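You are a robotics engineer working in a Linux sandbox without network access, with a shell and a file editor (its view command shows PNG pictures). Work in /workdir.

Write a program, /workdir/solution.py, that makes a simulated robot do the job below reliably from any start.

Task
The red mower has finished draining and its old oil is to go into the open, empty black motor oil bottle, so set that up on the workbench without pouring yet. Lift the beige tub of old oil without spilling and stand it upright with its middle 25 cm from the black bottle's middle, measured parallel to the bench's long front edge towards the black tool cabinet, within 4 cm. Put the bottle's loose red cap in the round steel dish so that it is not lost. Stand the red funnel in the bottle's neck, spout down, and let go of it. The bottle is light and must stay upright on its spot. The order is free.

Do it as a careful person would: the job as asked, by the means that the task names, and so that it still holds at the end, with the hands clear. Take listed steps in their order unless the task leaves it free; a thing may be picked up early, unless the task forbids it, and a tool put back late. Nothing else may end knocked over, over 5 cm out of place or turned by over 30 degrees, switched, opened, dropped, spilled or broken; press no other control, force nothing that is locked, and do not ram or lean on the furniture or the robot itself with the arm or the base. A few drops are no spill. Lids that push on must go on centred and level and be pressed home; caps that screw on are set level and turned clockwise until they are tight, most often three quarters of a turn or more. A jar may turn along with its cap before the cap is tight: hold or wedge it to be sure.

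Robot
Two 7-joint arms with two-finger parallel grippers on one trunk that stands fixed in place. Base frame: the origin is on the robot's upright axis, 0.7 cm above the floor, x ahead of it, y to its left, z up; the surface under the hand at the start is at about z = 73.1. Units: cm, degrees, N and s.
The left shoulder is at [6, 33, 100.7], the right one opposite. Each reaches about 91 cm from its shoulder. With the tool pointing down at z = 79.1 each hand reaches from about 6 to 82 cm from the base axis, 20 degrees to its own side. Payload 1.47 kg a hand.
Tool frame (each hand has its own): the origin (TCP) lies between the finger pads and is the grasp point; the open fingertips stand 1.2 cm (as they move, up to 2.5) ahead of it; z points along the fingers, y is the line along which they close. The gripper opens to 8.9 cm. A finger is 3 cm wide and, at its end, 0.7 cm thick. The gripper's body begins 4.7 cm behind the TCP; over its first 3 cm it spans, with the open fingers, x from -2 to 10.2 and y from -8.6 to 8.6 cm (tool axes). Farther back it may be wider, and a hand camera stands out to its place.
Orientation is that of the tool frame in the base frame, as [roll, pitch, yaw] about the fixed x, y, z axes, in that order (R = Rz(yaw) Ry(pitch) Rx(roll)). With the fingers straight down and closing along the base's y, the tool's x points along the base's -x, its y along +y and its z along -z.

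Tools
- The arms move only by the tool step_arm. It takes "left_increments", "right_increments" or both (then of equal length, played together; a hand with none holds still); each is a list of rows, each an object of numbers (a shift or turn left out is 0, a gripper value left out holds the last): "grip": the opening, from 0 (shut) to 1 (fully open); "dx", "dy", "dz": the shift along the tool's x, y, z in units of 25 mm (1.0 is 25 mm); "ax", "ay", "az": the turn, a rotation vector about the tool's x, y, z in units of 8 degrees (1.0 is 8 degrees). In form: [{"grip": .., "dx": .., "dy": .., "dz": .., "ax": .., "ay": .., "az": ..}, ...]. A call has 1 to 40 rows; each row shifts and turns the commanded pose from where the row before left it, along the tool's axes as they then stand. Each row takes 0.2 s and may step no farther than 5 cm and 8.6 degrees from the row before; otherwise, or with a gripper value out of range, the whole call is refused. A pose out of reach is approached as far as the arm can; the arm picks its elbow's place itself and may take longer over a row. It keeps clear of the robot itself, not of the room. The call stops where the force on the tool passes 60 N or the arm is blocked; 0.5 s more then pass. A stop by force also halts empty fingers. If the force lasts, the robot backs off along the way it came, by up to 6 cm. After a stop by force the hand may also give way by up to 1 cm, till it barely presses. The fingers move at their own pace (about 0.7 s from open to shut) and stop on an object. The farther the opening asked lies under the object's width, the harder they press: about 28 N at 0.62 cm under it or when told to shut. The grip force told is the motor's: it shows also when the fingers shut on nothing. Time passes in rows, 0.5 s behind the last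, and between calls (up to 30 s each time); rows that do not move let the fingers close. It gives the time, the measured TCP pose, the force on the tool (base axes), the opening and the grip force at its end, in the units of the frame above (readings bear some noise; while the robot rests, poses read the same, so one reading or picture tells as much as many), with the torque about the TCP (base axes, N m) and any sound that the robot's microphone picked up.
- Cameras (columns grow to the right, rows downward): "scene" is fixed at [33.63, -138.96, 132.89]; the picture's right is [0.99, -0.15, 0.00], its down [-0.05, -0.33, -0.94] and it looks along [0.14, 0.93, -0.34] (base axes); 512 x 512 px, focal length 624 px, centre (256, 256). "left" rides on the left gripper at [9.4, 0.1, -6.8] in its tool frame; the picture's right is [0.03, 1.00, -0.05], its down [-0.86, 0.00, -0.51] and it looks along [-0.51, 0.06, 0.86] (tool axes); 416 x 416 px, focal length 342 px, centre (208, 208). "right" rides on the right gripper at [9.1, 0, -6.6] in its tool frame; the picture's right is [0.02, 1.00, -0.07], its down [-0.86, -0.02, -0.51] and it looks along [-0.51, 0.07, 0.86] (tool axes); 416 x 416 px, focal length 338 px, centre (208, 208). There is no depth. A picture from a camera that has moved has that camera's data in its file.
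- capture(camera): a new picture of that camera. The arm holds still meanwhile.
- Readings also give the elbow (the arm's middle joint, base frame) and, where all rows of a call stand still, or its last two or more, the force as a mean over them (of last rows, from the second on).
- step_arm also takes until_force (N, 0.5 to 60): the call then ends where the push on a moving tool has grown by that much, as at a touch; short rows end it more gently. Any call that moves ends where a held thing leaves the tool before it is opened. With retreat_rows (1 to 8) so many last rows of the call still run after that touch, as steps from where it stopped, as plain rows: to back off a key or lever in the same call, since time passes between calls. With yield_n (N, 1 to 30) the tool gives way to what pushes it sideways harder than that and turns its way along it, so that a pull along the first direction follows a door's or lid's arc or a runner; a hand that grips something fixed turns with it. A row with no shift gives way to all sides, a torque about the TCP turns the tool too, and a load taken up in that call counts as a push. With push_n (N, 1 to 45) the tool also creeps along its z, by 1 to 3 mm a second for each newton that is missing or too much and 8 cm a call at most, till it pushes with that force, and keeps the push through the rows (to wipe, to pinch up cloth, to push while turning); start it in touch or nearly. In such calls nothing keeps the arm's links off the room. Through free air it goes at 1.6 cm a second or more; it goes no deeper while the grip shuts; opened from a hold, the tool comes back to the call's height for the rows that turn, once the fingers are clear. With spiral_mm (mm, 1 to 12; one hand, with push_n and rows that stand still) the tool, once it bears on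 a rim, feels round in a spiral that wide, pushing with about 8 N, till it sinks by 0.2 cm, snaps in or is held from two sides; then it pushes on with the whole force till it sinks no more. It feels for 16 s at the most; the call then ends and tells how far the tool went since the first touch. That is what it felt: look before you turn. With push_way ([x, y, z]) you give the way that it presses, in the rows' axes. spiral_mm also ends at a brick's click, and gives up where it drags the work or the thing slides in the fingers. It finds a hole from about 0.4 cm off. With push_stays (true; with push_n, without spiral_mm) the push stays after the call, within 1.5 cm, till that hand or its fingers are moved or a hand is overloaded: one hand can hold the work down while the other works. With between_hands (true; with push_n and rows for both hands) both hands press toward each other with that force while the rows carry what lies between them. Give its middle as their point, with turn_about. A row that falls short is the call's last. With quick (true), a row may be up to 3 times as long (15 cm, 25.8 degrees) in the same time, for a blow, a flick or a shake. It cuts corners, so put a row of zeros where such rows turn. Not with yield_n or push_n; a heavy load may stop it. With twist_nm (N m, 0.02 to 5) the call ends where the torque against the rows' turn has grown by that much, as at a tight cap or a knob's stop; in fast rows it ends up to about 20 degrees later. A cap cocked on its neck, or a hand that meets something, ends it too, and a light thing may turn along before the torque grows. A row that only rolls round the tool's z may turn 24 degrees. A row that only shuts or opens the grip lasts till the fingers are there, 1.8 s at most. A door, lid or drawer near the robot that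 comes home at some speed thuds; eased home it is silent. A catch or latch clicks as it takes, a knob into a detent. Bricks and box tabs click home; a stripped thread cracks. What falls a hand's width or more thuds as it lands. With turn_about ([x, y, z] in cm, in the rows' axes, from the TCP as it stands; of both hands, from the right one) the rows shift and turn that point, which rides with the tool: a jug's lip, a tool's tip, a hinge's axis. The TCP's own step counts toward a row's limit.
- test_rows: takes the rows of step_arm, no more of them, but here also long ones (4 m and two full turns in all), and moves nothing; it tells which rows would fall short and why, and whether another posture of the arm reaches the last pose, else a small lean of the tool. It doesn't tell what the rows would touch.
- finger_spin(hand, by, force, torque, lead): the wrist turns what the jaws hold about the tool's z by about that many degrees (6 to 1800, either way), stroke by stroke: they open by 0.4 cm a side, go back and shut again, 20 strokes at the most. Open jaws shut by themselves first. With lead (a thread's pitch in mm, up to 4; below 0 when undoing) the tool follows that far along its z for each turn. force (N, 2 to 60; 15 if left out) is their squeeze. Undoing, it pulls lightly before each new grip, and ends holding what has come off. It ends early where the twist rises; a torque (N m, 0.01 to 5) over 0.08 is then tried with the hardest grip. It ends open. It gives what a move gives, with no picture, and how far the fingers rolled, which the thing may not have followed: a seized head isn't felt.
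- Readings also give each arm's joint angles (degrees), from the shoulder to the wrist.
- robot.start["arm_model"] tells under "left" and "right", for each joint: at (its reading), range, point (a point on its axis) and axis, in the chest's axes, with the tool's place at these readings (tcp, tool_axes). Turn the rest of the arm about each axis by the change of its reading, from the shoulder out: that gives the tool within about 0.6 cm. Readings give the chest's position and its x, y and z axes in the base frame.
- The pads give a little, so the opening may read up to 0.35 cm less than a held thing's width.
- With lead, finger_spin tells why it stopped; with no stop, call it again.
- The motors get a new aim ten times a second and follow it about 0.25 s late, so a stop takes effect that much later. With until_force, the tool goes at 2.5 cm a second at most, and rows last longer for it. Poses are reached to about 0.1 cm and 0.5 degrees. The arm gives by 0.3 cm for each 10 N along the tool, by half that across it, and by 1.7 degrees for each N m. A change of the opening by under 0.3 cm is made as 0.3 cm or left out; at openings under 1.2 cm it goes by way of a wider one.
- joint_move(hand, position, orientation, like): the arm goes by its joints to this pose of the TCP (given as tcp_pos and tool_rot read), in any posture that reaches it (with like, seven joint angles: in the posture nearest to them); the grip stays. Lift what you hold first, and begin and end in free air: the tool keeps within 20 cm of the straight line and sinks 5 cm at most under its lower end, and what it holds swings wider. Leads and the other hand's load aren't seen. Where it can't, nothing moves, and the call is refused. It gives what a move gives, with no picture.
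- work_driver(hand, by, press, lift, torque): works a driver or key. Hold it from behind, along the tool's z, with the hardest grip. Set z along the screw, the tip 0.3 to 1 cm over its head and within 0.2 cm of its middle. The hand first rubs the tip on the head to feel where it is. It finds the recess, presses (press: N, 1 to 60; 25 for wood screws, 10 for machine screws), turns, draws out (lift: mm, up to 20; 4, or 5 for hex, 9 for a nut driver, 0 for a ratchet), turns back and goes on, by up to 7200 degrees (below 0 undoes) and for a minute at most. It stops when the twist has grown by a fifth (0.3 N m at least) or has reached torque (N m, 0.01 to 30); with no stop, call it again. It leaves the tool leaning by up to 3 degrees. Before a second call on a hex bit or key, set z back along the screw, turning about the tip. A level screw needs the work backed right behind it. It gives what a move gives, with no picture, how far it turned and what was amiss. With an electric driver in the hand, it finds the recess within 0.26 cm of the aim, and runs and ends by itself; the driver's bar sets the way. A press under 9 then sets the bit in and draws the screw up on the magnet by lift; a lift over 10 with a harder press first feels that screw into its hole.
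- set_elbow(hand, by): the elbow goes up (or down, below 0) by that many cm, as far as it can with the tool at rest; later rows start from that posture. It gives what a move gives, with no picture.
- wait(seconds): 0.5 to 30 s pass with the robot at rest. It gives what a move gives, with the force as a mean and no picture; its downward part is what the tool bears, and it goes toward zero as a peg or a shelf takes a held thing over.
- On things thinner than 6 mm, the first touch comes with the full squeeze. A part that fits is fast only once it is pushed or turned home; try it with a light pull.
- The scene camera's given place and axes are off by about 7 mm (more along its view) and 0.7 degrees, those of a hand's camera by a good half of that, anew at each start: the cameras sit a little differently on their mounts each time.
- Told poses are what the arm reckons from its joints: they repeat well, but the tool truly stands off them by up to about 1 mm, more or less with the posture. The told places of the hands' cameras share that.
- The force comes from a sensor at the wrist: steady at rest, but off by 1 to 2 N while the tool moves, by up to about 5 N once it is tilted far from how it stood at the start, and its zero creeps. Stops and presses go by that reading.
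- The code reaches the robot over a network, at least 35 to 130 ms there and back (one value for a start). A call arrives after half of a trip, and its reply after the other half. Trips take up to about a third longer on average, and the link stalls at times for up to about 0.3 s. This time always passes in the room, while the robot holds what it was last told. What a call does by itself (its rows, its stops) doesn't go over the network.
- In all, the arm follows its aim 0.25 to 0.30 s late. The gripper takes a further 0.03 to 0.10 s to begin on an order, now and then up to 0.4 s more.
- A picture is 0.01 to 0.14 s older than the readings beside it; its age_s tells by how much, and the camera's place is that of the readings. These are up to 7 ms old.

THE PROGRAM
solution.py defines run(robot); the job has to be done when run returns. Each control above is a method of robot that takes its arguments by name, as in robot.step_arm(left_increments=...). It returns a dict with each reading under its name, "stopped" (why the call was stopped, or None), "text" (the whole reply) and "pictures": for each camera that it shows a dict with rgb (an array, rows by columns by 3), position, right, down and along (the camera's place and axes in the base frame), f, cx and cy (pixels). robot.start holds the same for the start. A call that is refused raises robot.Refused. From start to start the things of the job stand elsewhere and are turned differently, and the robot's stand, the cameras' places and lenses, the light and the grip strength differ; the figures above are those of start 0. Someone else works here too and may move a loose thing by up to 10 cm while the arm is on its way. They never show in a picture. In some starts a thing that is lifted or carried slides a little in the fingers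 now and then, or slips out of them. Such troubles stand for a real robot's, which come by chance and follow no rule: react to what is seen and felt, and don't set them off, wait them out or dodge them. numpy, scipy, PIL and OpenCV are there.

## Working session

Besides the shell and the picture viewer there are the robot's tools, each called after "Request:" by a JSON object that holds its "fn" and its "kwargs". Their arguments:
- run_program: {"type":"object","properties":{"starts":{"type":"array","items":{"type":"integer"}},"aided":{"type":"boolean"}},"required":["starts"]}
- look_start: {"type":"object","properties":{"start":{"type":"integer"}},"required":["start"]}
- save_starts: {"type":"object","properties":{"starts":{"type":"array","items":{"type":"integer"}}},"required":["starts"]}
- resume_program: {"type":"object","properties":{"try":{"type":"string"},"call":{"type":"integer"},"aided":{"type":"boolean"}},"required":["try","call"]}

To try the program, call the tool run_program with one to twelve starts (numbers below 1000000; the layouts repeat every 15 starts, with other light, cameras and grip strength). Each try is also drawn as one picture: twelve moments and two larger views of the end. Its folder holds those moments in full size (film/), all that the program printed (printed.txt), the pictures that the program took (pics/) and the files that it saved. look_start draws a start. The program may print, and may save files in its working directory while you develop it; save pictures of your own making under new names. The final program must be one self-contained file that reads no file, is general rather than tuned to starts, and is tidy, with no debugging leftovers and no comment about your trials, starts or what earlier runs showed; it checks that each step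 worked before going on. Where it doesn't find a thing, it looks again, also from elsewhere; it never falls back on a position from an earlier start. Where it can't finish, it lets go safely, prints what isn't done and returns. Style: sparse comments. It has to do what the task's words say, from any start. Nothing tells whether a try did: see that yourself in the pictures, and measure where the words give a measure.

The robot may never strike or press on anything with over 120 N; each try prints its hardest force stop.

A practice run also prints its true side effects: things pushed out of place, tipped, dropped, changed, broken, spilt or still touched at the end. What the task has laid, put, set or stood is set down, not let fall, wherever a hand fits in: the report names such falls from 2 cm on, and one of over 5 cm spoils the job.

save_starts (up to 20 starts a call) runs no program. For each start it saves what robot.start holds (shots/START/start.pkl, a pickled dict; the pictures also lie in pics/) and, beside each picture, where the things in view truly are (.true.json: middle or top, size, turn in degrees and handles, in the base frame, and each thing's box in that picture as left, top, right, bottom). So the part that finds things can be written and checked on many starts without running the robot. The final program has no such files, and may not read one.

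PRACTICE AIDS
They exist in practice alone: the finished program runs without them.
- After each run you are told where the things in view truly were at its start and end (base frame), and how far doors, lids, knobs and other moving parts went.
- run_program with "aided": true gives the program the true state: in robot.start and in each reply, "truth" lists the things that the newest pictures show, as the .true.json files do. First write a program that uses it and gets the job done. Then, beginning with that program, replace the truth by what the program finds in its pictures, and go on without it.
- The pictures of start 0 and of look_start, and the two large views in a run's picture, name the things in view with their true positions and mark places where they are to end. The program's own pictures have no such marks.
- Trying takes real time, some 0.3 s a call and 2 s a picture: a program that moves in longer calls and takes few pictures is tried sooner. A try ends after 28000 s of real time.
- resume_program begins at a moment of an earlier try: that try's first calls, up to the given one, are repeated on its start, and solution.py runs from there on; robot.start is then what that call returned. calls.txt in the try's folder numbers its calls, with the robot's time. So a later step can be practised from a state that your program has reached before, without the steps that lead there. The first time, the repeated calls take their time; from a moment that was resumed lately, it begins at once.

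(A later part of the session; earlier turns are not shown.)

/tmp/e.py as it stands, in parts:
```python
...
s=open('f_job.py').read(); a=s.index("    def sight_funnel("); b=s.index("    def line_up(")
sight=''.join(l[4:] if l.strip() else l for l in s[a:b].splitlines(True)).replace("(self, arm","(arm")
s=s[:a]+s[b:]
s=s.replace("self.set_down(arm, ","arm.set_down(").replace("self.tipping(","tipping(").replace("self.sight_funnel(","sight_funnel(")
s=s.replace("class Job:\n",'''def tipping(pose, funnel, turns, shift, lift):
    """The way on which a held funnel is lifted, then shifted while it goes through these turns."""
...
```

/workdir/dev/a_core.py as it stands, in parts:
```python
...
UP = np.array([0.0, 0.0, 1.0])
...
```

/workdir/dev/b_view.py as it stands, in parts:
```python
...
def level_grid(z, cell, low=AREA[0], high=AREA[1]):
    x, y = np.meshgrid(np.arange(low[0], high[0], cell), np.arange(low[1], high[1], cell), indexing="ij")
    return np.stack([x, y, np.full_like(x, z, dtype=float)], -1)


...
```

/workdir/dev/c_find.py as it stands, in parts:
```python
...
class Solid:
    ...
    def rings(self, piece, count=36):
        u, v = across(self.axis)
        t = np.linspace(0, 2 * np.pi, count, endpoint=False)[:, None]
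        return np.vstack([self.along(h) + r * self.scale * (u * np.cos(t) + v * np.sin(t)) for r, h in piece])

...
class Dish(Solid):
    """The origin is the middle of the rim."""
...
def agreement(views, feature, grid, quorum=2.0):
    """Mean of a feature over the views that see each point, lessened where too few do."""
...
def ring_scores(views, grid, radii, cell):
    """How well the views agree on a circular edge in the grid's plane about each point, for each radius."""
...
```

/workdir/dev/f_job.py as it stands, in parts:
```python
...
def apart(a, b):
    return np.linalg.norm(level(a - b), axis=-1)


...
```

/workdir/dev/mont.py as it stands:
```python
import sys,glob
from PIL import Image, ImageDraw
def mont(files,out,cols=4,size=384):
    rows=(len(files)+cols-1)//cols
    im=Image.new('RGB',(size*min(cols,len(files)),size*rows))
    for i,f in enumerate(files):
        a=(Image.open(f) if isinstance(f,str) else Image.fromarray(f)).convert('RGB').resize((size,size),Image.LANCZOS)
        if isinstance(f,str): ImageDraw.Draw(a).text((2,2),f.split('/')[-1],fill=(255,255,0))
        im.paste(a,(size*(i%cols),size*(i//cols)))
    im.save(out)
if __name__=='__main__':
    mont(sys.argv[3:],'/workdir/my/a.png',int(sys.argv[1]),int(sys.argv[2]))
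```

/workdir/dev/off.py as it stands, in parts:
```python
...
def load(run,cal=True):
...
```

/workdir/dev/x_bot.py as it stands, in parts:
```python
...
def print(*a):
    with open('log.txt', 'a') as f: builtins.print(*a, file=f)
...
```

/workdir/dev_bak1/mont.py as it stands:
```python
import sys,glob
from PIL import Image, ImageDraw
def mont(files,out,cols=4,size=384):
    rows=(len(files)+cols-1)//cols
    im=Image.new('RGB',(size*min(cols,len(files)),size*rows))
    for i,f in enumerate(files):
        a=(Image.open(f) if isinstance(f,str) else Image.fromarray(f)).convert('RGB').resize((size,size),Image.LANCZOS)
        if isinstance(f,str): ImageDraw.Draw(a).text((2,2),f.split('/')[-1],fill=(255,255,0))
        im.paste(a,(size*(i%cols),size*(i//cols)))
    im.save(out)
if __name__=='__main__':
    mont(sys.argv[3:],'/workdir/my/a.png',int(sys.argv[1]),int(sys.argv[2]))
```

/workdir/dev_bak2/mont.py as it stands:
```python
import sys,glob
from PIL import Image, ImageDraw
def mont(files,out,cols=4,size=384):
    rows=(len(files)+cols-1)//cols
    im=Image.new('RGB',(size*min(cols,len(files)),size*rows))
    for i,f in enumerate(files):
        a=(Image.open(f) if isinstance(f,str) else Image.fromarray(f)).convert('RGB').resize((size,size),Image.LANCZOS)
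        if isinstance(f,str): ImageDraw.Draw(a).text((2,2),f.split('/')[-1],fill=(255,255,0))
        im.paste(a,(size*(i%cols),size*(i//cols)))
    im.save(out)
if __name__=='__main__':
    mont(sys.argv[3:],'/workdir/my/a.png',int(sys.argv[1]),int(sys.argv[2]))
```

```bash
cd /workdir && cat dev/b_view.py dev/c_find.py
```

```text
# ---------------------------------------------------------------- pictures

def fingertip(opening):
    """How far the fingertips stand ahead of the TCP."""
    return 2.5 - 1.3 * (opening / 8.9) ** 2.5


def corners(xs, ys, zs):
    return np.array([[x, y, z] for x in xs for y in ys for z in zs], float)


def sample(image, uv, outside=0):
    flat = uv.reshape(-1, 2).astype(np.float32)
    grid = np.pad(flat, ((0, -len(flat) % 1024), (0, 0))).reshape(-1, 1024, 2)
    out = cv2.remap(image, grid, None, cv2.INTER_LINEAR, borderValue=(outside,) * 4)
    return out.reshape((-1,) + image.shape[2:])[:len(flat)].reshape(uv.shape[:-1] + image.shape[2:])


def ramp(value, none, full):
    return np.clip((value - none) / (full - none), 0, 1)


class Camera:
    """Corrections to a hand camera's told place and to its colours."""

    def __init__(self, hand):
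        self.hand, self.mount, self.gain = hand, np.zeros(6), np.ones(3, np.float32)


class View:
    def __init__(self, picture, camera, pose, opening):
        self.camera, self.hand = camera, camera.hand
        self.rgb = np.asarray(picture["rgb"]).astype(np.float32)
        self.told_place = np.array(picture["position"], float)
        self.told_axes = np.column_stack([picture[k] for k in ("right", "down", "along")])
        self.f, self.centre = picture["f"], np.array([picture["cx"], picture["cy"]]) - 0.5
        self.clear = np.zeros(self.rgb.shape[:2], np.float32)
        self.clear[2:-2, 2:-2] = 1
        half, tip = opening / 2, fingertip(opening)
        for side in (-1, 1):
            finger = np.vstack([corners((-1.9, 1.9), (half - 0.3, half + 2.0), (tip + 0.3,)),
                                corners((-1.9, 2.2), (half - 0.3, half + 4.0), (-3.0,))]) * [1, side, 1]
            self.fill(self.clear, pose[0] + finger @ pose[1].T, 0)

    def placed(self, mount=None):
        mount = self.camera.mount if mount is None else mount
        return self.told_place + self.told_axes @ mount[:3], self.told_axes @ matrix(mount[3:])

    def project(self, points):
        place, axes = self.placed()
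        local = (points - place) @ axes
        depth = local[..., 2:]
        return np.where(depth > 1, self.f * local[..., :2] / np.maximum(depth, 1) + self.centre, -1e4)

    def onto(self, uv, z, mount=None):
        """Where the rays through these pixels meet the level plane at z."""
        place, axes = self.placed(mount)
        rays = np.concatenate([(uv - self.centre) / self.f, np.ones_like(uv[..., :1])], -1) @ axes.T
        return place + rays * (z - place[2]) / rays[..., 2:]

    def sees(self, points):
        return sample(self.clear, self.project(points)) > 0.99

    def fill(self, image, points, value):
        uv = self.project(points)
        uv = uv[(np.abs(uv) < 9e3).all(-1)]
        if len(uv) > 2:
            cv2.fillConvexPoly(image, cv2.convexHull(np.round(uv).astype(np.int32)), value)

    @cached_property
    def grey(self):
        return blur(self.rgb.mean(-1), 0.8)

    @cached_property
    def colour(self):
        return blur(self.rgb, 0.8) * self.camera.gain

    @cached_property
    def tint(self):
        """Shortfall of green and of blue against red."""
        r, g, b = np.moveaxis(self.colour, -1, 0)
        return (r - g) / (r + 12), (r - b) / (r + 12)

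    @cached_property
    def red(self):
        green, blue = self.tint
        return ramp(green - 0.7 * np.maximum(blue - green, 0), 0.2, 0.48)

    @cached_property
    def wood(self):
        green, blue = (blur(t, 1.0) for t in self.tint)
        warm = ramp(blue, 0.16, 0.26) * ramp(green, 0.1, 0.16)
        return warm * ramp(green, 0.42, 0.35) * ramp(blue - green, 0.34, 0.27)

    @cached_property
    def shade(self):
        """Brightness against that of the wood."""
        return self.grey / np.median(np.r_[self.grey[self.wood > 0.5], 70])

    @cached_property
    def neutral(self):
        green, blue = self.tint
        return ramp(np.abs(blue), 0.28, 0.16) * ramp(np.abs(green), 0.2, 0.13)

    @cached_property
    def beige(self):
        green, blue = self.tint
        return 0.6 * np.log(self.grey + 10) - 3 * np.abs(green - 0.1) - np.abs(blue - 0.27)

    @cached_property
    def gloom(self):
        return -np.log(self.grey + 6)

    @cached_property
    def pale(self):
        green, blue = self.tint
        return ramp(self.beige - np.median(self.beige), 0.1, 0.35) * ramp(blue, 0.08, 0.16) * ramp(green, 0.22, 0.17)

    @cached_property
    def dark(self):
        return ramp(self.grey, 85, 55) * (1 - self.wood * ramp(self.grey, 20, 35))

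    @cached_property
    def dim(self):
        return ramp(self.shade, 1.0, 0.75)

    @cached_property
    def black(self):
        return ramp(self.grey, 85, 55) * self.neutral

    @cached_property
    def bare(self):
        plain = (self.wood > 0.5) & (self.shade > 0.55) & (self.shade < 1.6)
        return cv2.erode(plain.astype(np.float32), None, iterations=2)

    @cached_property
    def foreign(self):
        """Neither wood nor a stain or worn patch on it."""
        green, blue = (blur(t, 1.5) for t in self.tint)
        stain = (self.shade < 0.6) & (green > 0.14) & (green < 0.55) & (blue > 0.2)
        worn = (self.shade < 1.6) & (green > 0.09) & (blue > 0.15) & (blue < 0.3)
        return (((self.wood < 0.3) & ~stain & ~worn) | (self.shade > 1.9)).astype(np.float32)


def level_grid(z, cell, low=AREA[0], high=AREA[1]):
    x, y = np.meshgrid(np.arange(low[0], high[0], cell), np.arange(low[1], high[1], cell), indexing="ij")
    return np.stack([x, y, np.full_like(x, z, dtype=float)], -1)


def blur(image, sigma):
    return cv2.GaussianBlur(image.astype(np.float32), (0, 0), sigma)


def grain(view, grid, fine):
    """The picture's contrast-normalised texture laid onto a grid, and where it is valid."""
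    uv = view.project(grid)
    flat = sample(np.log(view.grey + 8), uv)
    detail = blur(flat, fine) - blur(flat, 3)
    valid = cv2.erode((sample(view.clear, uv) > 0.99).astype(np.uint8), np.ones((9, 9), np.uint8))
    detail *= valid
    return detail / np.sqrt(blur(detail ** 2, 4) + 1e-4), valid


def rough_height(views):
    heights, scores = np.arange(64.0, 86.0, 0.75), []
    for z in heights:
        layers = np.array([grain(v, level_grid(z, 0.7), 1.0)[0] for v in views])
        scores.append((layers.sum(0) ** 2 - (layers ** 2).sum(0)).sum())
    return heights[np.argmax(scores)]


def match_grain(views, z, reach):
    """Pixels of pairs of views that show the same spot of the bench top."""
    cell, half = 0.2, 14
    grid = level_grid(z, cell)
    layers = [grain(v, grid, 0.8) for v in views]
    span = half + reach
    matches = []
    for i, j in combinations(range(len(views)), 2):
        (a, seen_a), (b, seen_b) = layers[i], layers[j]
        both = cv2.erode(seen_a & seen_b, np.ones((2 * span + 1,) * 2, np.uint8), borderValue=0)
        spots = np.argwhere(both[::22, ::22]) * 22
        pairs = []
        for r, c in spots[::1 + len(spots) // 60]:
            score = cv2.matchTemplate(b[r - span:r + span + 1, c - span:c + span + 1],
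                                      a[r - half:r + half + 1, c - half:c + half + 1], cv2.TM_CCOEFF_NORMED)
            m, n = np.unravel_index(score.argmax(), score.shape)
            if score[m, n] > 0.6 and 0 < m < 2 * reach and 0 < n < 2 * reach:
                shift = np.array([m + peak_offset(*score[m - 1:m + 2, n]), n + peak_offset(*score[m, n - 1:n + 2])])
                pairs.append((grid[r, c], grid[r, c] + np.r_[(shift - reach) * cell, 0]))
        if len(pairs) > 3:
            pairs = np.array(pairs)
            matches.append((views[i], views[i].project(pairs[:, 0]), views[j], views[j].project(pairs[:, 1])))
    return matches


def peak_offset(before, at, after):
    return np.clip(0.5 * (after - before) / np.maximum(2 * at - before - after, 1e-6), -0.5, 0.5)


def calibrate(views, cameras):
    """Adjusts the cameras' mounts till all views agree on the wood grain; gives the bench's height."""
    x = np.r_[np.zeros(12), rough_height(views)]
    spread = np.tile([0.3, 0.3, 0.6, 0.006, 0.006, 0.006], 2)

    def errors(x):
        mount = dict(zip(HANDS, (x[:6], x[6:12])))
        gaps = np.concatenate([(a.onto(p, x[12], mount[a.hand]) - b.onto(q, x[12], mount[b.hand]))[:, :2].ravel()
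                               for a, p, b, q in matches])
        return np.r_[gaps / np.sqrt(1 + (gaps / slack) ** 2) / 0.2, x[:12] / spread]

    for reach, slack in ((13, 0.8), (4, 0.2)):
        matches = match_grain(views, x[12], reach)
        if len(matches) < 5:
            raise Failed("the bench top was not found")
        x = optimize.least_squares(errors, x, x_scale=np.r_[spread, 0.3], max_nfev=20, ftol=1e-4).x
        cameras["left"].mount, cameras["right"].mount = x[:6], x[6:12]
    for hand in HANDS:
        wood = np.vstack([sample(view.rgb, uv) for a, p, b, q in matches for view, uv in ((a, p), (b, q))
                          if view.hand == hand])
        gain = WOOD / np.median(wood / (wood.sum(1, keepdims=True) + 1), 0)
        cameras[hand].gain = (gain / gain.mean()).astype(np.float32)
    return x[12]


# ---------------------------------------------------------------- round things

class Solid:
    """A body of revolution, described by (radius, height) rings about its axis.

    pieces are the convex parts whose outline shows in the feature image, cover is a generous hull,
    and balls are rings of spheres (radius, height, size, count) that stand for it in clearance checks.
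    """

    pieces, cover, balls, feature, contrast = (), (), (), "red", 0.3

    def __init__(self, origin, axis=UP, scale=1.0):
        self.origin, self.axis, self.scale = np.array(origin, float), unit(axis), scale
        self.support = 0.0

    def at(self, origin, axis=None):
        return type(self)(origin, self.axis if axis is None else axis, self.scale)

    def carried(self, pose):
        return self.at(pose[0] + pose[1] @ self.origin, pose[1] @ self.axis)

    def turned(self, rot, pivot):
        return self.at(pivot + rot @ (self.origin - pivot), rot @ self.axis)

    def relative(self, pose):
        return self.at(pose[1].T @ (self.origin - pose[0]), pose[1].T @ self.axis)

    def along(self, height):
        return self.origin + self.axis * height * self.scale

    @property
    def middle(self):
        return self.origin

    @property
    def bottom(self):
        return min(self.rings(piece)[:, 2].min() for piece in self.pieces)

    def rings(self, piece, count=36):
        u, v = across(self.axis)
        t = np.linspace(0, 2 * np.pi, count, endpoint=False)[:, None]
        return np.vstack([self.along(h) + r * self.scale * (u * np.cos(t) + v * np.sin(t)) for r, h in piece])

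    def spheres(self):
        return np.vstack([np.c_[self.rings(((r, h),), count), np.full(count, size * self.scale)]
                          for r, h, size, count in self.balls])

    def outline(self, view):
        """Points on the silhouette with their outward normals in the picture."""
        hulls = []
        for piece in self.pieces:
            points = self.rings(piece)
            uv = view.project(points).astype(np.float32)
            if np.abs(uv).max() > 5e3:
                return np.zeros((0, 3)), np.zeros((0, 2))
            order = cv2.convexHull(uv, returnPoints=False).ravel()
            hulls.append((points[order], uv[order]))
        found = []
        for points, uv in hulls:
            edges = np.roll(uv, -1, 0) - uv
            ends = np.r_[0, np.cumsum(np.linalg.norm(edges, axis=1))]
            places = np.interp(np.linspace(0, ends[-1], 48, endpoint=False), ends, np.arange(len(ends)))
            i, share = places.astype(int), (places % 1)[:, None]
            spots = points[i] + share * (np.roll(points, -1, 0) - points)[i]
            keep = [all(other is uv or cv2.pointPolygonTest(other, tuple(p), True) < -2 for _, other in hulls)
                    for p in view.project(spots)]
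            found.append((spots[keep], unit(edges[i, ::-1] * [1, -1] + 1e-9)[keep]))
        return tuple(np.vstack(part) for part in zip(*found))

    def edges(self, view, reach):
        """For visible outline points: how far out, in cm, the picture's edge lies (nan for none)."""
        points, normals = self.outline(view)
        seen = view.sees(points) if len(points) else []
        points, normals = points[seen], normals[seen]
        if len(points) < 8:
            return None
        px = view.f / np.linalg.norm(points - view.placed()[0], axis=1)
        span = int(max(4, reach * px.mean()))
        steps = np.arange(-span - 3, span + 4)
        uv = view.project(points)[:, None] + normals[:, None] * steps[:, None]
        line = sample(getattr(view, self.feature), uv)
        line[sample(view.clear, uv) < 0.99] = np.nan
        drop = np.nan_to_num((line[:, :-4] + line[:, 1:-3] - line[:, 3:-1] - line[:, 4:]) / 2)
        best = 1 + np.argmax(drop[:, 1:-1] * (1 - 0.5 * (steps[3:-3] / span) ** 2), axis=1)
        before, peak, after = (drop[np.arange(len(best)), best + k] for k in (-1, 0, 1))
        gap = steps[best + 2] + peak_offset(before, peak, after) - 0.4
        return points, normals / px[:, None], np.where(peak > self.contrast, gap / px, np.nan)

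    def fitted(self, views, freedom, reaches=(1.5, 1.0, 0.6, 0.3)):
        """Fits the outline to the views; freedom is the expected error in x, y, z, tilt and scale."""
        spread = np.array(freedom[:4] + freedom[3:]) + 1e-6
        u, v = across(self.axis)

        def model(x):
            x = x * spread
            return type(self)(self.origin + x[:3], self.axis + x[3] * u + x[4] * v, self.scale + x[5])

        x, new = np.zeros(6), model(np.zeros(6))
        for reach in reaches:
            jac, gaps = [], []
            for view in views:
                found = new.edges(view, reach)
                if found is not None:
                    points, normals, gap = found
                    arm = points - new.origin
                    motions = [*np.eye(3), np.cross(v, arm), np.cross(-u, arm), arm]
                    jac.append(np.column_stack([((view.project(points + 1e-3 * m) - view.project(points))
                                                 * normals).sum(1) * 1e3 for m in motions]))
                    gaps.append(gap)
            if not gaps:
                return new
            jac, gaps = np.vstack(jac) * spread, np.concatenate(gaps)
            good = np.isfinite(gaps)
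            jac, gaps, step = jac[good], gaps[good], np.zeros(6)
            for soft in (1.0, 0.5, 0.25, 0.25):
                weight = 30 / (1 + ((gaps - jac @ step) / (soft * reach)) ** 2) ** 2
                step = np.linalg.solve((jac.T * weight) @ jac + np.eye(6), (jac.T * weight) @ gaps - x)
            x = x + step
            new = model(x)
        new.support = np.sum(np.abs(gaps - jac @ step) < 0.22) / max(len(good), 24)
        return new


class Funnel(Solid):
    """The origin is the middle of the mouth; the axis runs to the spout."""

    radius, length, slope = 5.6, 12.15, 36.0
    pieces = (((5.6, 0), (5.6, 0.65), (0.8, 7.0)), ((0.8, 7.0), (0.57, 12.15)))
    cover = ((8.3, -0.5), (7.0, 2.0), (1.3, 12.8))
    balls = ((4.7, 0.7, 1.1, 14), (2.2, 3.0, 1.5, 6), (0, 5.2, 1.8, 1), (0, 7.6, 1, 1), (0, 9.5, 1, 1), (0, 11.3, 1, 1))

    @property
    def middle(self):
        return self.along(3.0)

    @property
    def tip(self):
        return self.along(self.length)

    def lying(self, middle, yaw):
        dip = np.arctan2(5.6 - 0.8, 12.15 - 0.65)
        axis = heading(yaw) * np.cos(dip) - UP * np.sin(dip)
        return self.at(middle + (UP * (5.6 * np.cos(dip) + 0.65 * np.sin(dip)) - 2.5 * heading(yaw)) * self.scale, axis)

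    def tab(self, views):
        """The direction in which the tab stands out from the rim, or None if it is hidden."""
        ring = self.rings(((6.6, 0.1),), 72)
        red, count = np.zeros(72), np.zeros(72)
        for view in views:
            free = view.clear.copy()
            for piece in self.pieces:
                view.fill(free, self.rings([(r + 0.3, h) for r, h in piece]), 0)
            uv = view.project(ring)
            seen = sample(free, uv) > 0.99
            red += seen * sample(view.red, uv)
            count += seen
        share = ndimage.uniform_filter1d(red / np.maximum(count, 1), 3, mode="wrap")
        return unit(ring[share.argmax()] - self.along(0.1)) if share.max() > 0.5 else None


class Cone(Funnel):
    """What shows of the funnel once its spout is in the bottle."""

    pieces = Funnel.pieces[:1]


class Cap(Solid):
    """The origin is its middle."""

    radius, height = 1.92, 2.1
    pieces = (((1.92, -1.05), (1.92, 1.05)),)
    cover = ((2.7, -1.5), (2.7, 1.6))
    balls = ((0.95, 0, 1.05, 6),)


class Tub(Solid):
    """The origin is the middle of the rim."""

    radius, wall, height = 7.5, 6.7, 8.7
    pieces, feature, contrast = (((7.5, -1.0), (7.5, 0)),), "beige", 0.12
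    cover = ((8.3, 0.5), (7.4, -8.7))
    balls = ((5.9, -1.4, 1.7, 18), (5.0, -4.2, 2.0, 12), (4.7, -6.7, 2.0, 12))

    @property
    def bottom(self):
        return self.along(-self.height)[2]


class Dish(Solid):
    """The origin is the middle of the rim."""

    radius, height, floor = 7.2, 4.1, 1.4
    cover = ((8.4, 0.5), (7.8, -4.1))
    balls = ((6.7, -0.8, 0.9, 30), (6.0, -2.8, 1.1, 20))


class Neck(Solid):
    """The bottle's open mouth."""

    radius, height = 1.52, 20.55
    pieces, feature, contrast = (((1.52, 0),),), "gloom", 0.2


def bottle_spheres(neck, broad):
    body = [np.r_[neck.along(-h) + broad * side * neck.scale, 3.2 * neck.scale]
            for h in np.arange(6.0, 19, 2.4) for side in (-3.1, 0, 3.1)]
    return np.array(body + [np.r_[neck.along(-0.5), 2.0], np.r_[neck.along(-3.5), 3.0]])


# ---------------------------------------------------------------- finding things

def agreement(views, feature, grid, quorum=2.0):
    """Mean of a feature over the views that see each point, lessened where too few do."""
    total, count = np.zeros((2,) + grid.shape[:-1], np.float32)
    for view in views:
        uv = view.project(grid)
        seen = sample(view.clear, uv)
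        total += seen * sample(getattr(view, feature), uv)
        count += seen
    return total / np.maximum(count, min(quorum, 0.5 + len(views) / 4))


def band_mean(image, inner, outer, cell):
    n = int(outer / cell) + 1
    r = np.hypot(*np.mgrid[-n:n + 1, -n:n + 1]) * cell
    kernel = ((r >= inner) & (r <= outer)).astype(np.float32)
    return cv2.filter2D(image, -1, kernel / kernel.sum())


def ring_scores(views, grid, radii, cell):
    """How well the views agree on a circular edge in the grid's plane about each point, for each radius."""
    field, count = np.zeros(grid.shape[:2], complex), np.zeros(grid.shape[:2])
    for view in views:
        uv = view.project(grid)
        seen = cv2.erode(sample(view.clear, uv), np.ones((5, 5), np.uint8)) > 0.99
        gx, gy = np.gradient(blur(sample(view.gloom, uv), 0.6))
        field += seen * (gx + 1j * gy) ** 2 / (gx ** 2 + gy ** 2 + 0.08 ** 2)
        count += seen
    field /= np.maximum(count, min(3, len(views)))
    n = int(max(radii) / cell) + 4
    x, y = np.mgrid[-n:n + 1, -n:n + 1] * cell
    scores = []
    for radius in radii:
        weight = np.exp(-0.5 * ((np.hypot(x, y) - radius) / cell) ** 2)
        kernel = weight / weight.sum() * np.exp(2j * np.arctan2(y, x))
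        scores.append(cv2.filter2D(field.real, -1, kernel.real) + cv2.filter2D(field.imag, -1, kernel.imag))
    return np.array(scores)


def peaks(score, grid, least, most):
    spots = np.argwhere((score == ndimage.maximum_filter(score, 9)) & (score > least))
    return [grid[tuple(s)] for s in sorted(spots, key=lambda s: -score[tuple(s)])[:most]]


class Bench:
    """The bench top's height, front edge and left end."""

    def __init__(self, views, z):
        self.z = z
        grid = level_grid(z, 0.4)
        x, y = grid[..., 0], grid[..., 1]
        layers = [(v.placed()[0], sample(v.wood * ramp(v.shade, 0.45, 0.7), v.project(grid)),
                   cv2.erode(v.sees(grid).astype(np.uint8), None, iterations=3)) for v in views]

        def rise(way):
            """Where the wood begins along this way, in the views that look outwards over the edge."""
            total, count = np.zeros((2,) + x.shape)
            for place, wood, seen in layers:
                seen = seen * ((place - grid) @ way > 2)
                gx, gy = np.gradient(blur(wood, 0.8))
                total += seen * (gx * way[0] + gy * way[1])
                count += seen
            return total / np.maximum(count, 1)

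        def line(step, part, yaw):
            bins = np.round((grid[part] @ heading(yaw) + 200) / 0.4).astype(int)
            mean = np.bincount(bins, step[part]) / np.maximum(np.bincount(bins), 0.9 * np.bincount(bins).max())
            return mean.max(), yaw, mean.argmax() * 0.4 - 200

        step, part = rise(heading(0)), (x < 50) & (np.abs(y + 5) < 40)
        quality, yaw, self.front = max(line(step, part, yaw) for yaw in np.arange(-25, 25, 0.25))
        if quality < 0.08:
            raise Failed("the bench's front edge was not found")
        self.inward, self.rightward = heading(yaw), heading(yaw - 90)
        quality, _, end = line(rise(self.rightward), np.abs(self.depth(grid) - 17) < 15, yaw - 90)
        self.end = end if quality > 0.1 else -AREA[1, 1]

    def depth(self, points):
        return points @ self.inward - self.front

    def holds(self, points, margin=0.0):
        return (np.abs(self.depth(points) - 33) < 33 - margin) & (points @ self.rightward > self.end + margin)

    def grid(self, height, cell, near=None, span=26.0):
        if near is None:
            return level_grid(self.z + height, cell)
        return level_grid(self.z + height, cell, near[:2] - span, near[:2] + span)


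def best_supported(things, least):
    return max((t for t in things if t.support >= least), key=lambda t: t.support, default=None)


def find_funnel(views, bench, known=None, near=None):
    """Tries it mouth down, then on its side, then leaning on something in any way."""
    grid = bench.grid(4.0, 0.5, near)
    score = blur(agreement(views, "red", grid), 5) * bench.holds(grid)
    model = known or Funnel(np.zeros(3), UP, 1.02)
    sizing = 0.0 if known else 0.04

    def guesses(spot):
        foot = spot - 4.0 * UP
        yield model.at(foot, UP), 0.04, 0.0
        for yaw in range(0, 360, 30):
            yield model.lying(foot, yaw), 0.05, 0.1
        for rise, yaw in product((0.3, -1.5, 1.5, -0.3) if known else (), range(0, 360, 45)):
            axis = unit(heading(yaw) + rise * UP)
            yield model.at(spot + (1.5 - 3 * axis[2]) * UP - 3 * axis, axis), 3.0, 0.6

    found = []
    for spot in peaks(score, grid, 0.35, 4):
        seeing = [v for v in views if v.sees(spot)]
        for guess, height, tilt in guesses(spot) if len(seeing) > 1 else ():
            if best_supported(found, 0.87):
                break
            fit = (guess.fitted(seeing, (2, 2, height / 2, tilt ** 2, 0), (2.5, 1.5))
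                   .fitted(seeing, (1, 1, height, tilt, sizing), (2.5, 1.5, 0.8, 0.4)))
            if 0.88 < fit.scale < 1.16 and -1 < fit.bottom - bench.z < 6:
                found.append(fit)
    return best_supported(found, 0.68)


def find_cap(views, bench, known=None, near=None):
    grid = bench.grid(1.4, 0.4, near)
    red = agreement(views, "red", grid)
    score = (band_mean(red, 0, 1.7, 0.4) - 1.5 * band_mean(red, 3.5, 5, 0.4)) * bench.holds(grid, -1)
    model = known or Cap(np.zeros(3), UP, 1.02)
    sizing = 0.0 if known else 0.04
    found = []
    for spot in peaks(score, grid, 0.25, 4):
        seeing = [v for v in views if v.sees(spot)]
        flat = model.at(spot + UP * (Cap.height / 2 * model.scale - 1.4), UP)
        found.append(flat.fitted(seeing, (2, 2, 0.02, 0, sizing), (1.2, 0.6, 0.3)))
        if found[-1].support < 0.97:
            found += [model.at(spot + UP * (Cap.radius * model.scale - 1.4), heading(yaw))
                      .fitted(seeing, (2, 2, 0.02, 0.1, 0), (1.2, 0.6, 0.3)) for yaw in range(0, 180, 30)]
    return best_supported([c for c in found if 0.85 < c.scale < 1.2], 0.7)


def find_tub(views, bench, known=None, near=None):
    scale = known.scale if known else 1.02
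    grid = bench.grid(Tub.height * scale, 0.3, near)
    rim = agreement(views, "pale", grid)
    oil = band_mean(agreement(views, "dark", grid - 2.5 * UP), 0, 3, 0.3)
    score = (band_mean(rim, 6.2 * scale, 7.4 * scale, 0.3) - band_mean(rim, 8.6 * scale, 10 * scale, 0.3))
    freedom = (1, 1, 0.02, 0, 0) if known else (1, 1, 0.4, 0, 0.05)
    found = [Tub(spot, UP, scale).fitted([v for v in views if v.sees(spot)], freedom)
             for spot in peaks(score * ramp(oil, 0.1, 0.4) * bench.holds(grid, 3), grid, 0.15, 3)]
    return best_supported([t for t in found if 0.85 < t.scale < 1.2], 0.55)


def find_dish(views, bench, known=None, near=None):
    steel, wood = (band_mean(agreement(views, feature, bench.grid(2.5, 0.3, near)), 0, 5.5, 0.3)
                   for feature in ("neutral", "bare"))
    found = []
    for scale in [known.scale] if known else (0.95, 1.01, 1.07):
        grid = bench.grid(Dish.height * scale, 0.3, near)
        rings = ring_scores(views, grid, Dish.radius * scale + np.array([-0.5, -0.1]), 0.3).max(0)
        score = rings * ramp(steel, 0.1, 0.4) * ramp(wood, 0.4, 0.15) * bench.holds(grid, 3)
        found.append(Dish(grid[np.unravel_index(score.argmax(), score.shape)], UP, scale))
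        found[-1].support = score.max()
    return best_supported(found, 0.22)


def find_neck(views, bench, known=None, near=None):
    grid = bench.grid(0, 0.5, near)
    body = np.min([band_mean(agreement(views, feature, grid + UP * h), 0, r, 0.5)
                   for feature, h, r in (("dim", 3, 2.5), ("black", 15, 2.5), ("black", 18.5, 1.5))], axis=0)
    heights = [known.origin[2] - bench.z] if known else np.arange(18.8, 23.6, 0.3)
    freedom = (0.5, 0.5, 0.03, 0, 0) if known else (0.5, 0.5, 0.5, 0, 0.01)
    found = []
    for spot in peaks(blur(body, 2) * bench.holds(grid, 2), grid, 0.2, 4):
        seeing = [v for v in views if v.sees(spot + UP * Neck.height)]
        best = (0.0, None)
        for height in heights if seeing else ():
            patch = bench.grid(height, 0.15, spot, 7)
            dark = ramp(band_mean(agreement(seeing, "grey", patch, 0.5), 0, 1.1, 0.15), 45, 10)
            score = ring_scores(seeing, patch, [Neck.radius * height / Neck.height], 0.15)[0] * dark
            if score.max() > best[0]:
                best = score.max(), Neck(patch[np.unravel_index(score.argmax(), score.shape)], UP, height / Neck.height)
        if best[0] > 0.1:
            found.append(best[1].fitted(seeing, freedom, (0.5, 0.3, 0.2)))
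    return best_supported(found, 0.6)


def find_seated_funnel(views, bench, known, neck):
    grid = bench.grid(neck.origin[2] - bench.z + 5, 0.5, neck.origin, 16)
    spots = [neck.origin + 5 * UP] + peaks(blur(agreement(views, "red", grid), 5), grid, 0.35, 2)
    found = [Cone(spot + 2.6 * UP, -UP, known.scale).fitted(views, (1.5, 1.5, 0.6, 0.15, 0), WIDE_SEARCH)
             for spot in spots]
    return best_supported([f for f in found if 2 < neck.origin[2] - f.tip[2] < 8 and angle(f.axis, -UP) < 25], 0.5)
```

```bash
cd /workdir && cat dev/off.py dev/z_log.py dev/ed.py dev/sh.py; ls runs | tail -30; ls runs | wc -l
```

```text
import glob,pickle,time,sys,os
for f in sorted(glob.glob('/workdir/dev/[a-h]_*.py')): exec(compile(open(f).read(),f,'exec'))
from mont import mont
np.set_printoptions(precision=2,suppress=True,linewidth=200)
OLD=['006_start0']+[f'007_start{s}' for s in (1,2,3,4,5,6,7,9,10,12)]
RUNS=[f'00{8+(s>7)}_start{s}' for s in range(15)]
def load(run,cal=True):
    D=pickle.load(open(f'/workdir/runs/{run}/shots.pkl','rb'))
    mounts={h:Camera(h) for h in HANDS}
    cf=f'/workdir/my/cal_{run}.pkl'; z=None
    if cal and os.path.exists(cf): mounts,z=pickle.load(open(cf,'rb'))
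    if cal and 'cal' in D:
        z=D['cal'][1]
        for h in HANDS: mounts[h].mount,mounts[h].gain=D['cal'][0][h]
    V=[];T={}
    for s in D['shots']:
        h=s['camera']
        for x in s.get('truth') or []:
            if x['name']=='lid' and x['size'][0]>5: continue
            T[x['name']]=x
        if h=='scene': continue
        v=View(s,mounts[h],s['poses'][h],s['opening'][h]); v.tag=s['tag']; v.pose=s['poses'][h]; v.truth=dict(T); v.all=s.get('truth'); V.append(v)
    return V,mounts,z
def tagged(V,*t): return [v for v in V if v.tag in t]


# ---- practice-only logging
import pickle as _pk, builtins as _b, time as _t, traceback as _tb
_L = dict(shots=[], truth={}, n=0, depth=0, time=0, tag="")
np.set_printoptions(precision=2, suppress=True, linewidth=200)
def _log(*a):
    with open("log.txt", "a") as f: _b.print("%3d %5.1f " % (_L["n"], _L["time"]) + " " * _L["depth"], *a, file=f)
def _truth(r):
    t = r.get("truth")
    if isinstance(t, dict): t = t["things"]
    for x in t or []:
        if x["name"] == "lid" and max(x["size"]) > 5.2: continue
        _L["truth"][x["name"]] = x
    return t
def _show(x):
    if isinstance(x, Solid): return "%s(%s %s k%.2f s%.2f)" % (type(x).__name__, x.origin, x.axis, x.scale, x.support)
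    if isinstance(x, Grasp): return "Grasp(%s %s z%s then=%s)" % (x.arm.hand, x.pose[0], x.pose[1][:, 2], bool(x.then))
    if isinstance(x, Arm): return x.hand + (" holds " + _show(x.held) + (" tip %s" % x.held.tip if isinstance(x.load, Funnel) else "") if x.load else "")
    if isinstance(x, (str, bool, int, type(None), np.bool_)): return str(x)
    if isinstance(x, float): return "%.2f" % x
    if isinstance(x, np.ndarray) and x.size <= 3: return str(x)
    return "."
_call = Link.call
def _call2(self, control, **kw):
    try: r = _call(self, control, **kw)
    except Failed as e:
        _log("REFUSED", control, e); raise
    _L["n"] += 1; _L["time"] = r["time_s"]
    h = kw.get("hand") or ("left" if "left_increments" in kw else "right")
    extra = {k: v for k, v in r.items() if k not in self.robot.start and "allow a turn" not in k and "stopped" not in k and "mean" not in k}
    rows = kw.get(h + "_increments", [])
    _log("~", control[:5], h[0], rows[0] if len(rows) == 1 and "grip" in rows[0] else len(rows), r[h + "_tcp_pos"], "F", r[h + "_force"], "o", r[h + "_opening"], "q", np.round(r[h + "_joint angles"]).astype(int).tolist(), ("STOP " + r["stopped"][:90]) if r["stopped"] else "", str(extra)[:200] if extra else "")
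    return r
Link.call = _call2
def _look(self):
    r = self.link.robot.capture(camera=self.hand); _L["n"] += 1
    pic = dict(r["pictures"][self.hand], camera=self.hand, tag=_L["tag"], truth=_truth(r), poses={self.hand: self.pose}, opening={self.hand: self.opening}, n=_L["n"])
    _L["shots"].append(pic); _log("~ look", self.hand[0], "#%d" % (len(_L["shots"]) - 1))
    return View(r["pictures"][self.hand], self.camera, self.pose, self.opening)
Arm.look = _look
_NAMES = dict(funnel="funnel", cap="lid", tub="plastic tub", dish="steel parts dish", bottle="motor oil bottle")
def _wrap(name, fn):
    def inner(self, *a, **k):
        quiet = name in ("note", "sight_funnel")
        if not quiet: _log(">", name, *map(_show, a))
        _L["depth"] += 1; old = _L["tag"]; _L["tag"] = old if old == "survey" else name; t = _t.process_time()
        try: r = fn(self, *a, **k)
        except Failed as e:
            if not getattr(e, "told", 0): _log("FAILED", name, e)
            e.told = 1; raise
        except Exception as e:
            if not getattr(e, "told", 0): _log("FAILED CRASH", name, _tb.format_exc())
            e.told = 1; raise
        finally: _L["depth"] -= 1; _L["tag"] = old
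        x = _L["truth"].get(_NAMES.get(a[0])) if name == "note" else _L["truth"].get("funnel") if name == "sight_funnel" else None
        if r is not None and name != "locate" and _show(r) != "." or quiet:
            _log("<", name, _show(a[0] if name == "sight_funnel" else r), "%.1fs" % (_t.process_time() - t), ("TRUE", x["centre"], x["tilt"]) if x else "")
        return r
    return inner
for _n, _f in list(vars(Job).items()):
    if callable(_f) and not _n.startswith("_") and _n not in ("ranked", "tipping", "spout_holds", "cap_way", "tub_way", "tub_goal", "funnel_grasps", "recall", "over_neck", "look_at", "rim_options", "rim_margin", "uprighting", "aimed", "rest_spots", "laying"):
        setattr(Job, _n, _wrap(_n, _f))
_sf = _wrap('sight_funnel', lambda s, *a, f=sight_funnel: f(*a))
def sight_funnel(*a): return _sf(None, *a)
_init = Job.__init__
def _init2(self, robot):
    _init(self, robot); _L["job"] = self
Job.__init__ = _init2
_run = run
def run(robot):
    try: _run(robot)
    finally:
        j = _L["job"]
        _pk.dump(dict(start=robot.start, shots=_L["shots"], cal=({a.hand: (a.camera.mount, a.camera.gain) for a in j.arms}, j.bench and j.bench.z)), open("shots.pkl", "wb"))
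def sub(f,*pairs):
    s=open(f).read()
    for a,b in zip(pairs[::2],pairs[1::2]):
        assert s.count(a)==1,(f,a,s.count(a))
        s=s.replace(a,b)
    open(f,'w').write(s)
def cut(f,a,b,new):
    s=open(f).read(); assert s.count(a)==1,(a,s.count(a)); i=s.index(a); j=s.index(b,i+1) if b else len(s)
    open(f,'w').write(s[:i]+new+s[j:])
from t5 import *
# usage: sh.py size run:idx,idx ...
n=int(sys.argv[1]); ims=[]
for a in sys.argv[2:]:
    run,idx=a.split(':'); V,m,z=load(run)
    for i in idx.split(','):
        im=cv2.resize((np.clip(V[int(i)].rgb*V[int(i)].camera.gain/255,0,1)**0.7*255).astype(np.uint8),(n,n),interpolation=cv2.INTER_AREA)
        cv2.putText(im,run[9:]+'#'+i,(2,12),0,0.4,(255,255,0)); ims.append(im)
k=1250//n; show([ims[i:i+k] for i in range(0,len(ims),k)])
016_start107
017_start107
018_start107
019_start107
020_start107
021_start112
021_start113
021_start114
021_start115
021_start116
021_start117
021_start118
021_start119
021_start120
021_start121
021_start122
021_start123
022_start124
022_start125
022_start126
022_start127
022_start128
022_start129
022_start130
022_start131
022_start132
022_start133
022_start134
022_start135
023_start132
91
```

```bash
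cd /workdir/dev && cat > t30.py <<'E'
from off import *
import re
for run in sorted(os.listdir('../runs')):
    if not os.path.exists(f'../runs/{run}/shots.pkl') or run<'012': continue
    try: V,m,z=load(run)
    except Exception as e: print(run,e); continue
    if z is None: continue
    log=open(f'../runs/{run}/log.txt').read().split('\n')
    dish=None; out=[]
    for l in log:
        k=re.search(r'note Dish\(\[(.*?)\] .* k([\d.]+) s([\d.]+)',l)
        if k: dish=Dish(np.array(k[1].split(),float),UP,float(k[2])); out.append('s'+k[3])
        k=re.search(r'look . #(\d+)',l)
        if k and V[int(k[1])].tag=='stow_cap':
            v=V[int(k[1])]
            t=v.truth.get('steel parts dish')
            b=agreement([v],'bare',dish.rings(((3,-1.5),(5.5,-1.5)))).mean()
            grid=level_grid(dish.origin[2],0.3,dish.origin[:2]-22,dish.origin[:2]+22)
            rs=ring_scores([v],grid,Dish.radius*dish.scale+np.array([-.5,-.1]),0.3).max(0)
            near=apart(grid,dish.origin)<0.7
            far=(apart(grid,dish.origin)>2)&(apart(grid,dish.origin)<11)
            out.append('[#%s moved %.1f bare %.2f ring %.2f far %.2f]'%(k[1],apart(np.array(t['centre']),dish.origin),b,rs[near].max(),rs[far].max()))
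    print(run,*out)
E
python3 t30.py
```

```text
012_start1 s0.51 s0.52 [#19 moved 0.3 bare 0.04 ring 0.22 far 0.10] s0.51 s0.43
012_start12 s0.51 s0.42 [#19 moved 0.3 bare 0.00 ring 0.29 far 0.17] s0.53 s0.48
012_start2 s0.52 s0.49 [#19 moved 0.3 bare 0.03 ring 0.09 far 0.12] s0.56 s0.44
012_start5 s0.52 s0.46 [#19 moved 0.2 bare 0.03 ring 0.19 far 0.12] s0.57 s0.55
012_start6 s0.51 s0.54 [#19 moved 0.4 bare 0.01 ring 0.08 far 0.11] s0.58 s0.56
012_start7 s0.54 s0.46 [#19 moved 0.2 bare 0.00 ring 0.16 far 0.11] s0.52 s0.44
013_start10 s0.47 s0.42 [#19 moved 0.4 bare 0.05 ring 0.25 far 0.14] s0.56 s0.42
013_start11 s0.58 s0.48 [#19 moved 0.4 bare 0.01 ring 0.19 far 0.13] s0.56 s0.46
013_start12 s0.51 s0.41 [#19 moved 0.3 bare 0.01 ring 0.05 far 0.13] s0.54 s0.49
013_start13 s0.50 s0.42 s0.53 s0.59 s0.61 s0.63 [#33 moved 0.4 bare 0.01 ring 0.17 far 0.11] s0.60 s0.54
013_start14 s0.49 s0.41 [#19 moved 0.4 bare 0.04 ring 0.18 far 0.12] s0.56 s0.51
013_start8 s0.49 s0.45 [#19 moved 0.1 bare 0.04 ring 0.26 far 0.17] s0.54 s0.45
013_start9 s0.52 s0.51 [#19 moved 0.3 bare 0.06 ring 0.14 far 0.13] s0.51 s0.57
014_start100 s0.47 s0.41 [#19 moved 0.1 bare 0.11 ring 0.13 far 0.11] s0.54 s0.42
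014_start101 s0.54 s0.51 [#19 moved 0.7 bare 0.01 ring 0.16 far 0.15] s0.56 s0.47
014_start102 s0.48 s0.40 [#19 moved 0.3 bare 0.03 ring 0.07 far 0.14] s0.50 s0.46
014_start103 s0.42 s0.41 [#19 moved 0.4 bare 0.01 ring 0.06 far 0.11] s0.59 s0.56
014_start104 s0.49 s0.45 [#19 moved 0.1 bare 0.06 ring 0.17 far 0.11] s0.57 s0.51
014_start105 s0.50 s0.51 [#19 moved 0.4 bare 0.00 ring 0.21 far 0.14] s0.53 s0.51
014_start106 s0.51 s0.53 [#19 moved 0.1 bare 0.04 ring 0.27 far 0.15] s0.55 s0.47
014_start107 s0.50 s0.49 [#19 moved 0.0 bare 0.06 ring 0.14 far 0.11] s0.52 s0.45
014_start108 s0.46 s0.48 [#19 moved 0.5 bare 0.01 ring 0.19 far 0.12] s0.53 s0.53
014_start109 s0.52 s0.41 [#19 moved 0.4 bare 0.03 ring 0.17 far 0.13] s0.50 s0.50
014_start110 s0.59 s0.46 [#19 moved 0.2 bare 0.03 ring 0.17 far 0.13] s0.57 s0.53
014_start111 s0.50 s0.45 [#19 moved 0.1 bare 0.00 ring 0.07 far 0.10] s0.59 s0.55
019_start107 s0.51 s0.49 [#19 moved 0.0 bare 0.06 ring 0.15 far 0.12] s0.52 s0.46
020_start107 s0.50
021_start112 s0.55 s0.42 [#19 moved 0.1 bare 0.00 ring 0.24 far 0.14] s0.59 s0.43
021_start113 s0.48 s0.51 [#19 moved 0.4 bare 0.03 ring 0.12 far 0.08] s0.56 s0.51
021_start114 s0.52 s0.50 [#19 moved 0.3 bare 0.05 ring 0.15 far 0.09] s0.51 s0.54
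021_start115 s0.44 s0.38 [#19 moved 0.5 bare 0.07 ring 0.26 far 0.16] s0.51 s0.41
021_start116 s0.57 s0.52 [#19 moved 0.7 bare 0.04 ring 0.15 far 0.12] s0.56 s0.53
021_start117 s0.51 s0.41 [#19 moved 0.3 bare 0.00 ring 0.01 far 0.13] s0.54 s0.43
021_start118 s0.52 s0.46 [#19 moved 0.3 bare 0.00 ring 0.11 far 0.10] s0.57 s0.54
021_start119 s0.50 s0.42 [#19 moved 0.4 bare 0.08 ring 0.11 far 0.10] s0.54 s0.35
021_start120 s0.49 s0.52 [#19 moved 0.4 bare 0.03 ring 0.24 far 0.13] s0.55 s0.52
021_start121 s0.50 s0.54 [#19 moved 0.3 bare 0.08 ring 0.21 far 0.11] s0.54 s0.45
021_start122 s0.55 s0.50 [#19 moved 0.0 bare 0.03 ring 0.27 far 0.19] s0.56 s0.47
021_start123 s0.48 s0.50 [#19 moved 0.5 bare 0.01 ring 0.10 far 0.08] s0.54 s0.55
022_start124 s0.54 s0.42 [#19 moved 0.1 bare 0.05 ring 0.23 far 0.17] s0.48 s0.49
022_start125 s0.55 s0.48 [#19 moved 0.3 bare 0.06 ring 0.13 far 0.12] s0.59 s0.54
022_start126 s0.47 s0.50 [#19 moved 0.1 bare 0.03 ring 0.03 far 0.09] s0.57 s0.55
022_start127 s0.56 s0.46 [#19 moved 0.1 bare 0.00 ring 0.18 far 0.11] s0.57 s0.46
022_start128 s0.50 s0.44 [#19 moved 0.1 bare 0.03 ring 0.24 far 0.15] s0.53 s0.54
022_start129 s0.52 s0.52 [#19 moved 0.3 bare 0.03 ring 0.14 far 0.11] s0.54 s0.53
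022_start130 s0.45 s0.39 [#19 moved 0.4 bare 0.12 ring 0.20 far 0.14] s0.25 s0.34 s0.49 s0.49
022_start131 s0.53 s0.50 [#19 moved 0.4 bare 0.04 ring 0.26 far 0.17] s0.57 s0.43
022_start132 s0.49 s0.41 [#19 moved 0.3 bare 0.01 ring 0.01 far 0.13] s0.54 s0.44
022_start133 s0.58 s0.45 [#19 moved 0.0 bare 0.03 ring 0.19 far 0.14] s0.56 s0.55
022_start134 s0.48 s0.43 [#19 moved 0.5 bare 0.04 ring 0.16 far 0.09] s0.56 s0.43
022_start135 s0.48 s0.48 [#19 moved 0.1 bare 0.03 ring 0.20 far 0.12] s0.54 s0.53
```

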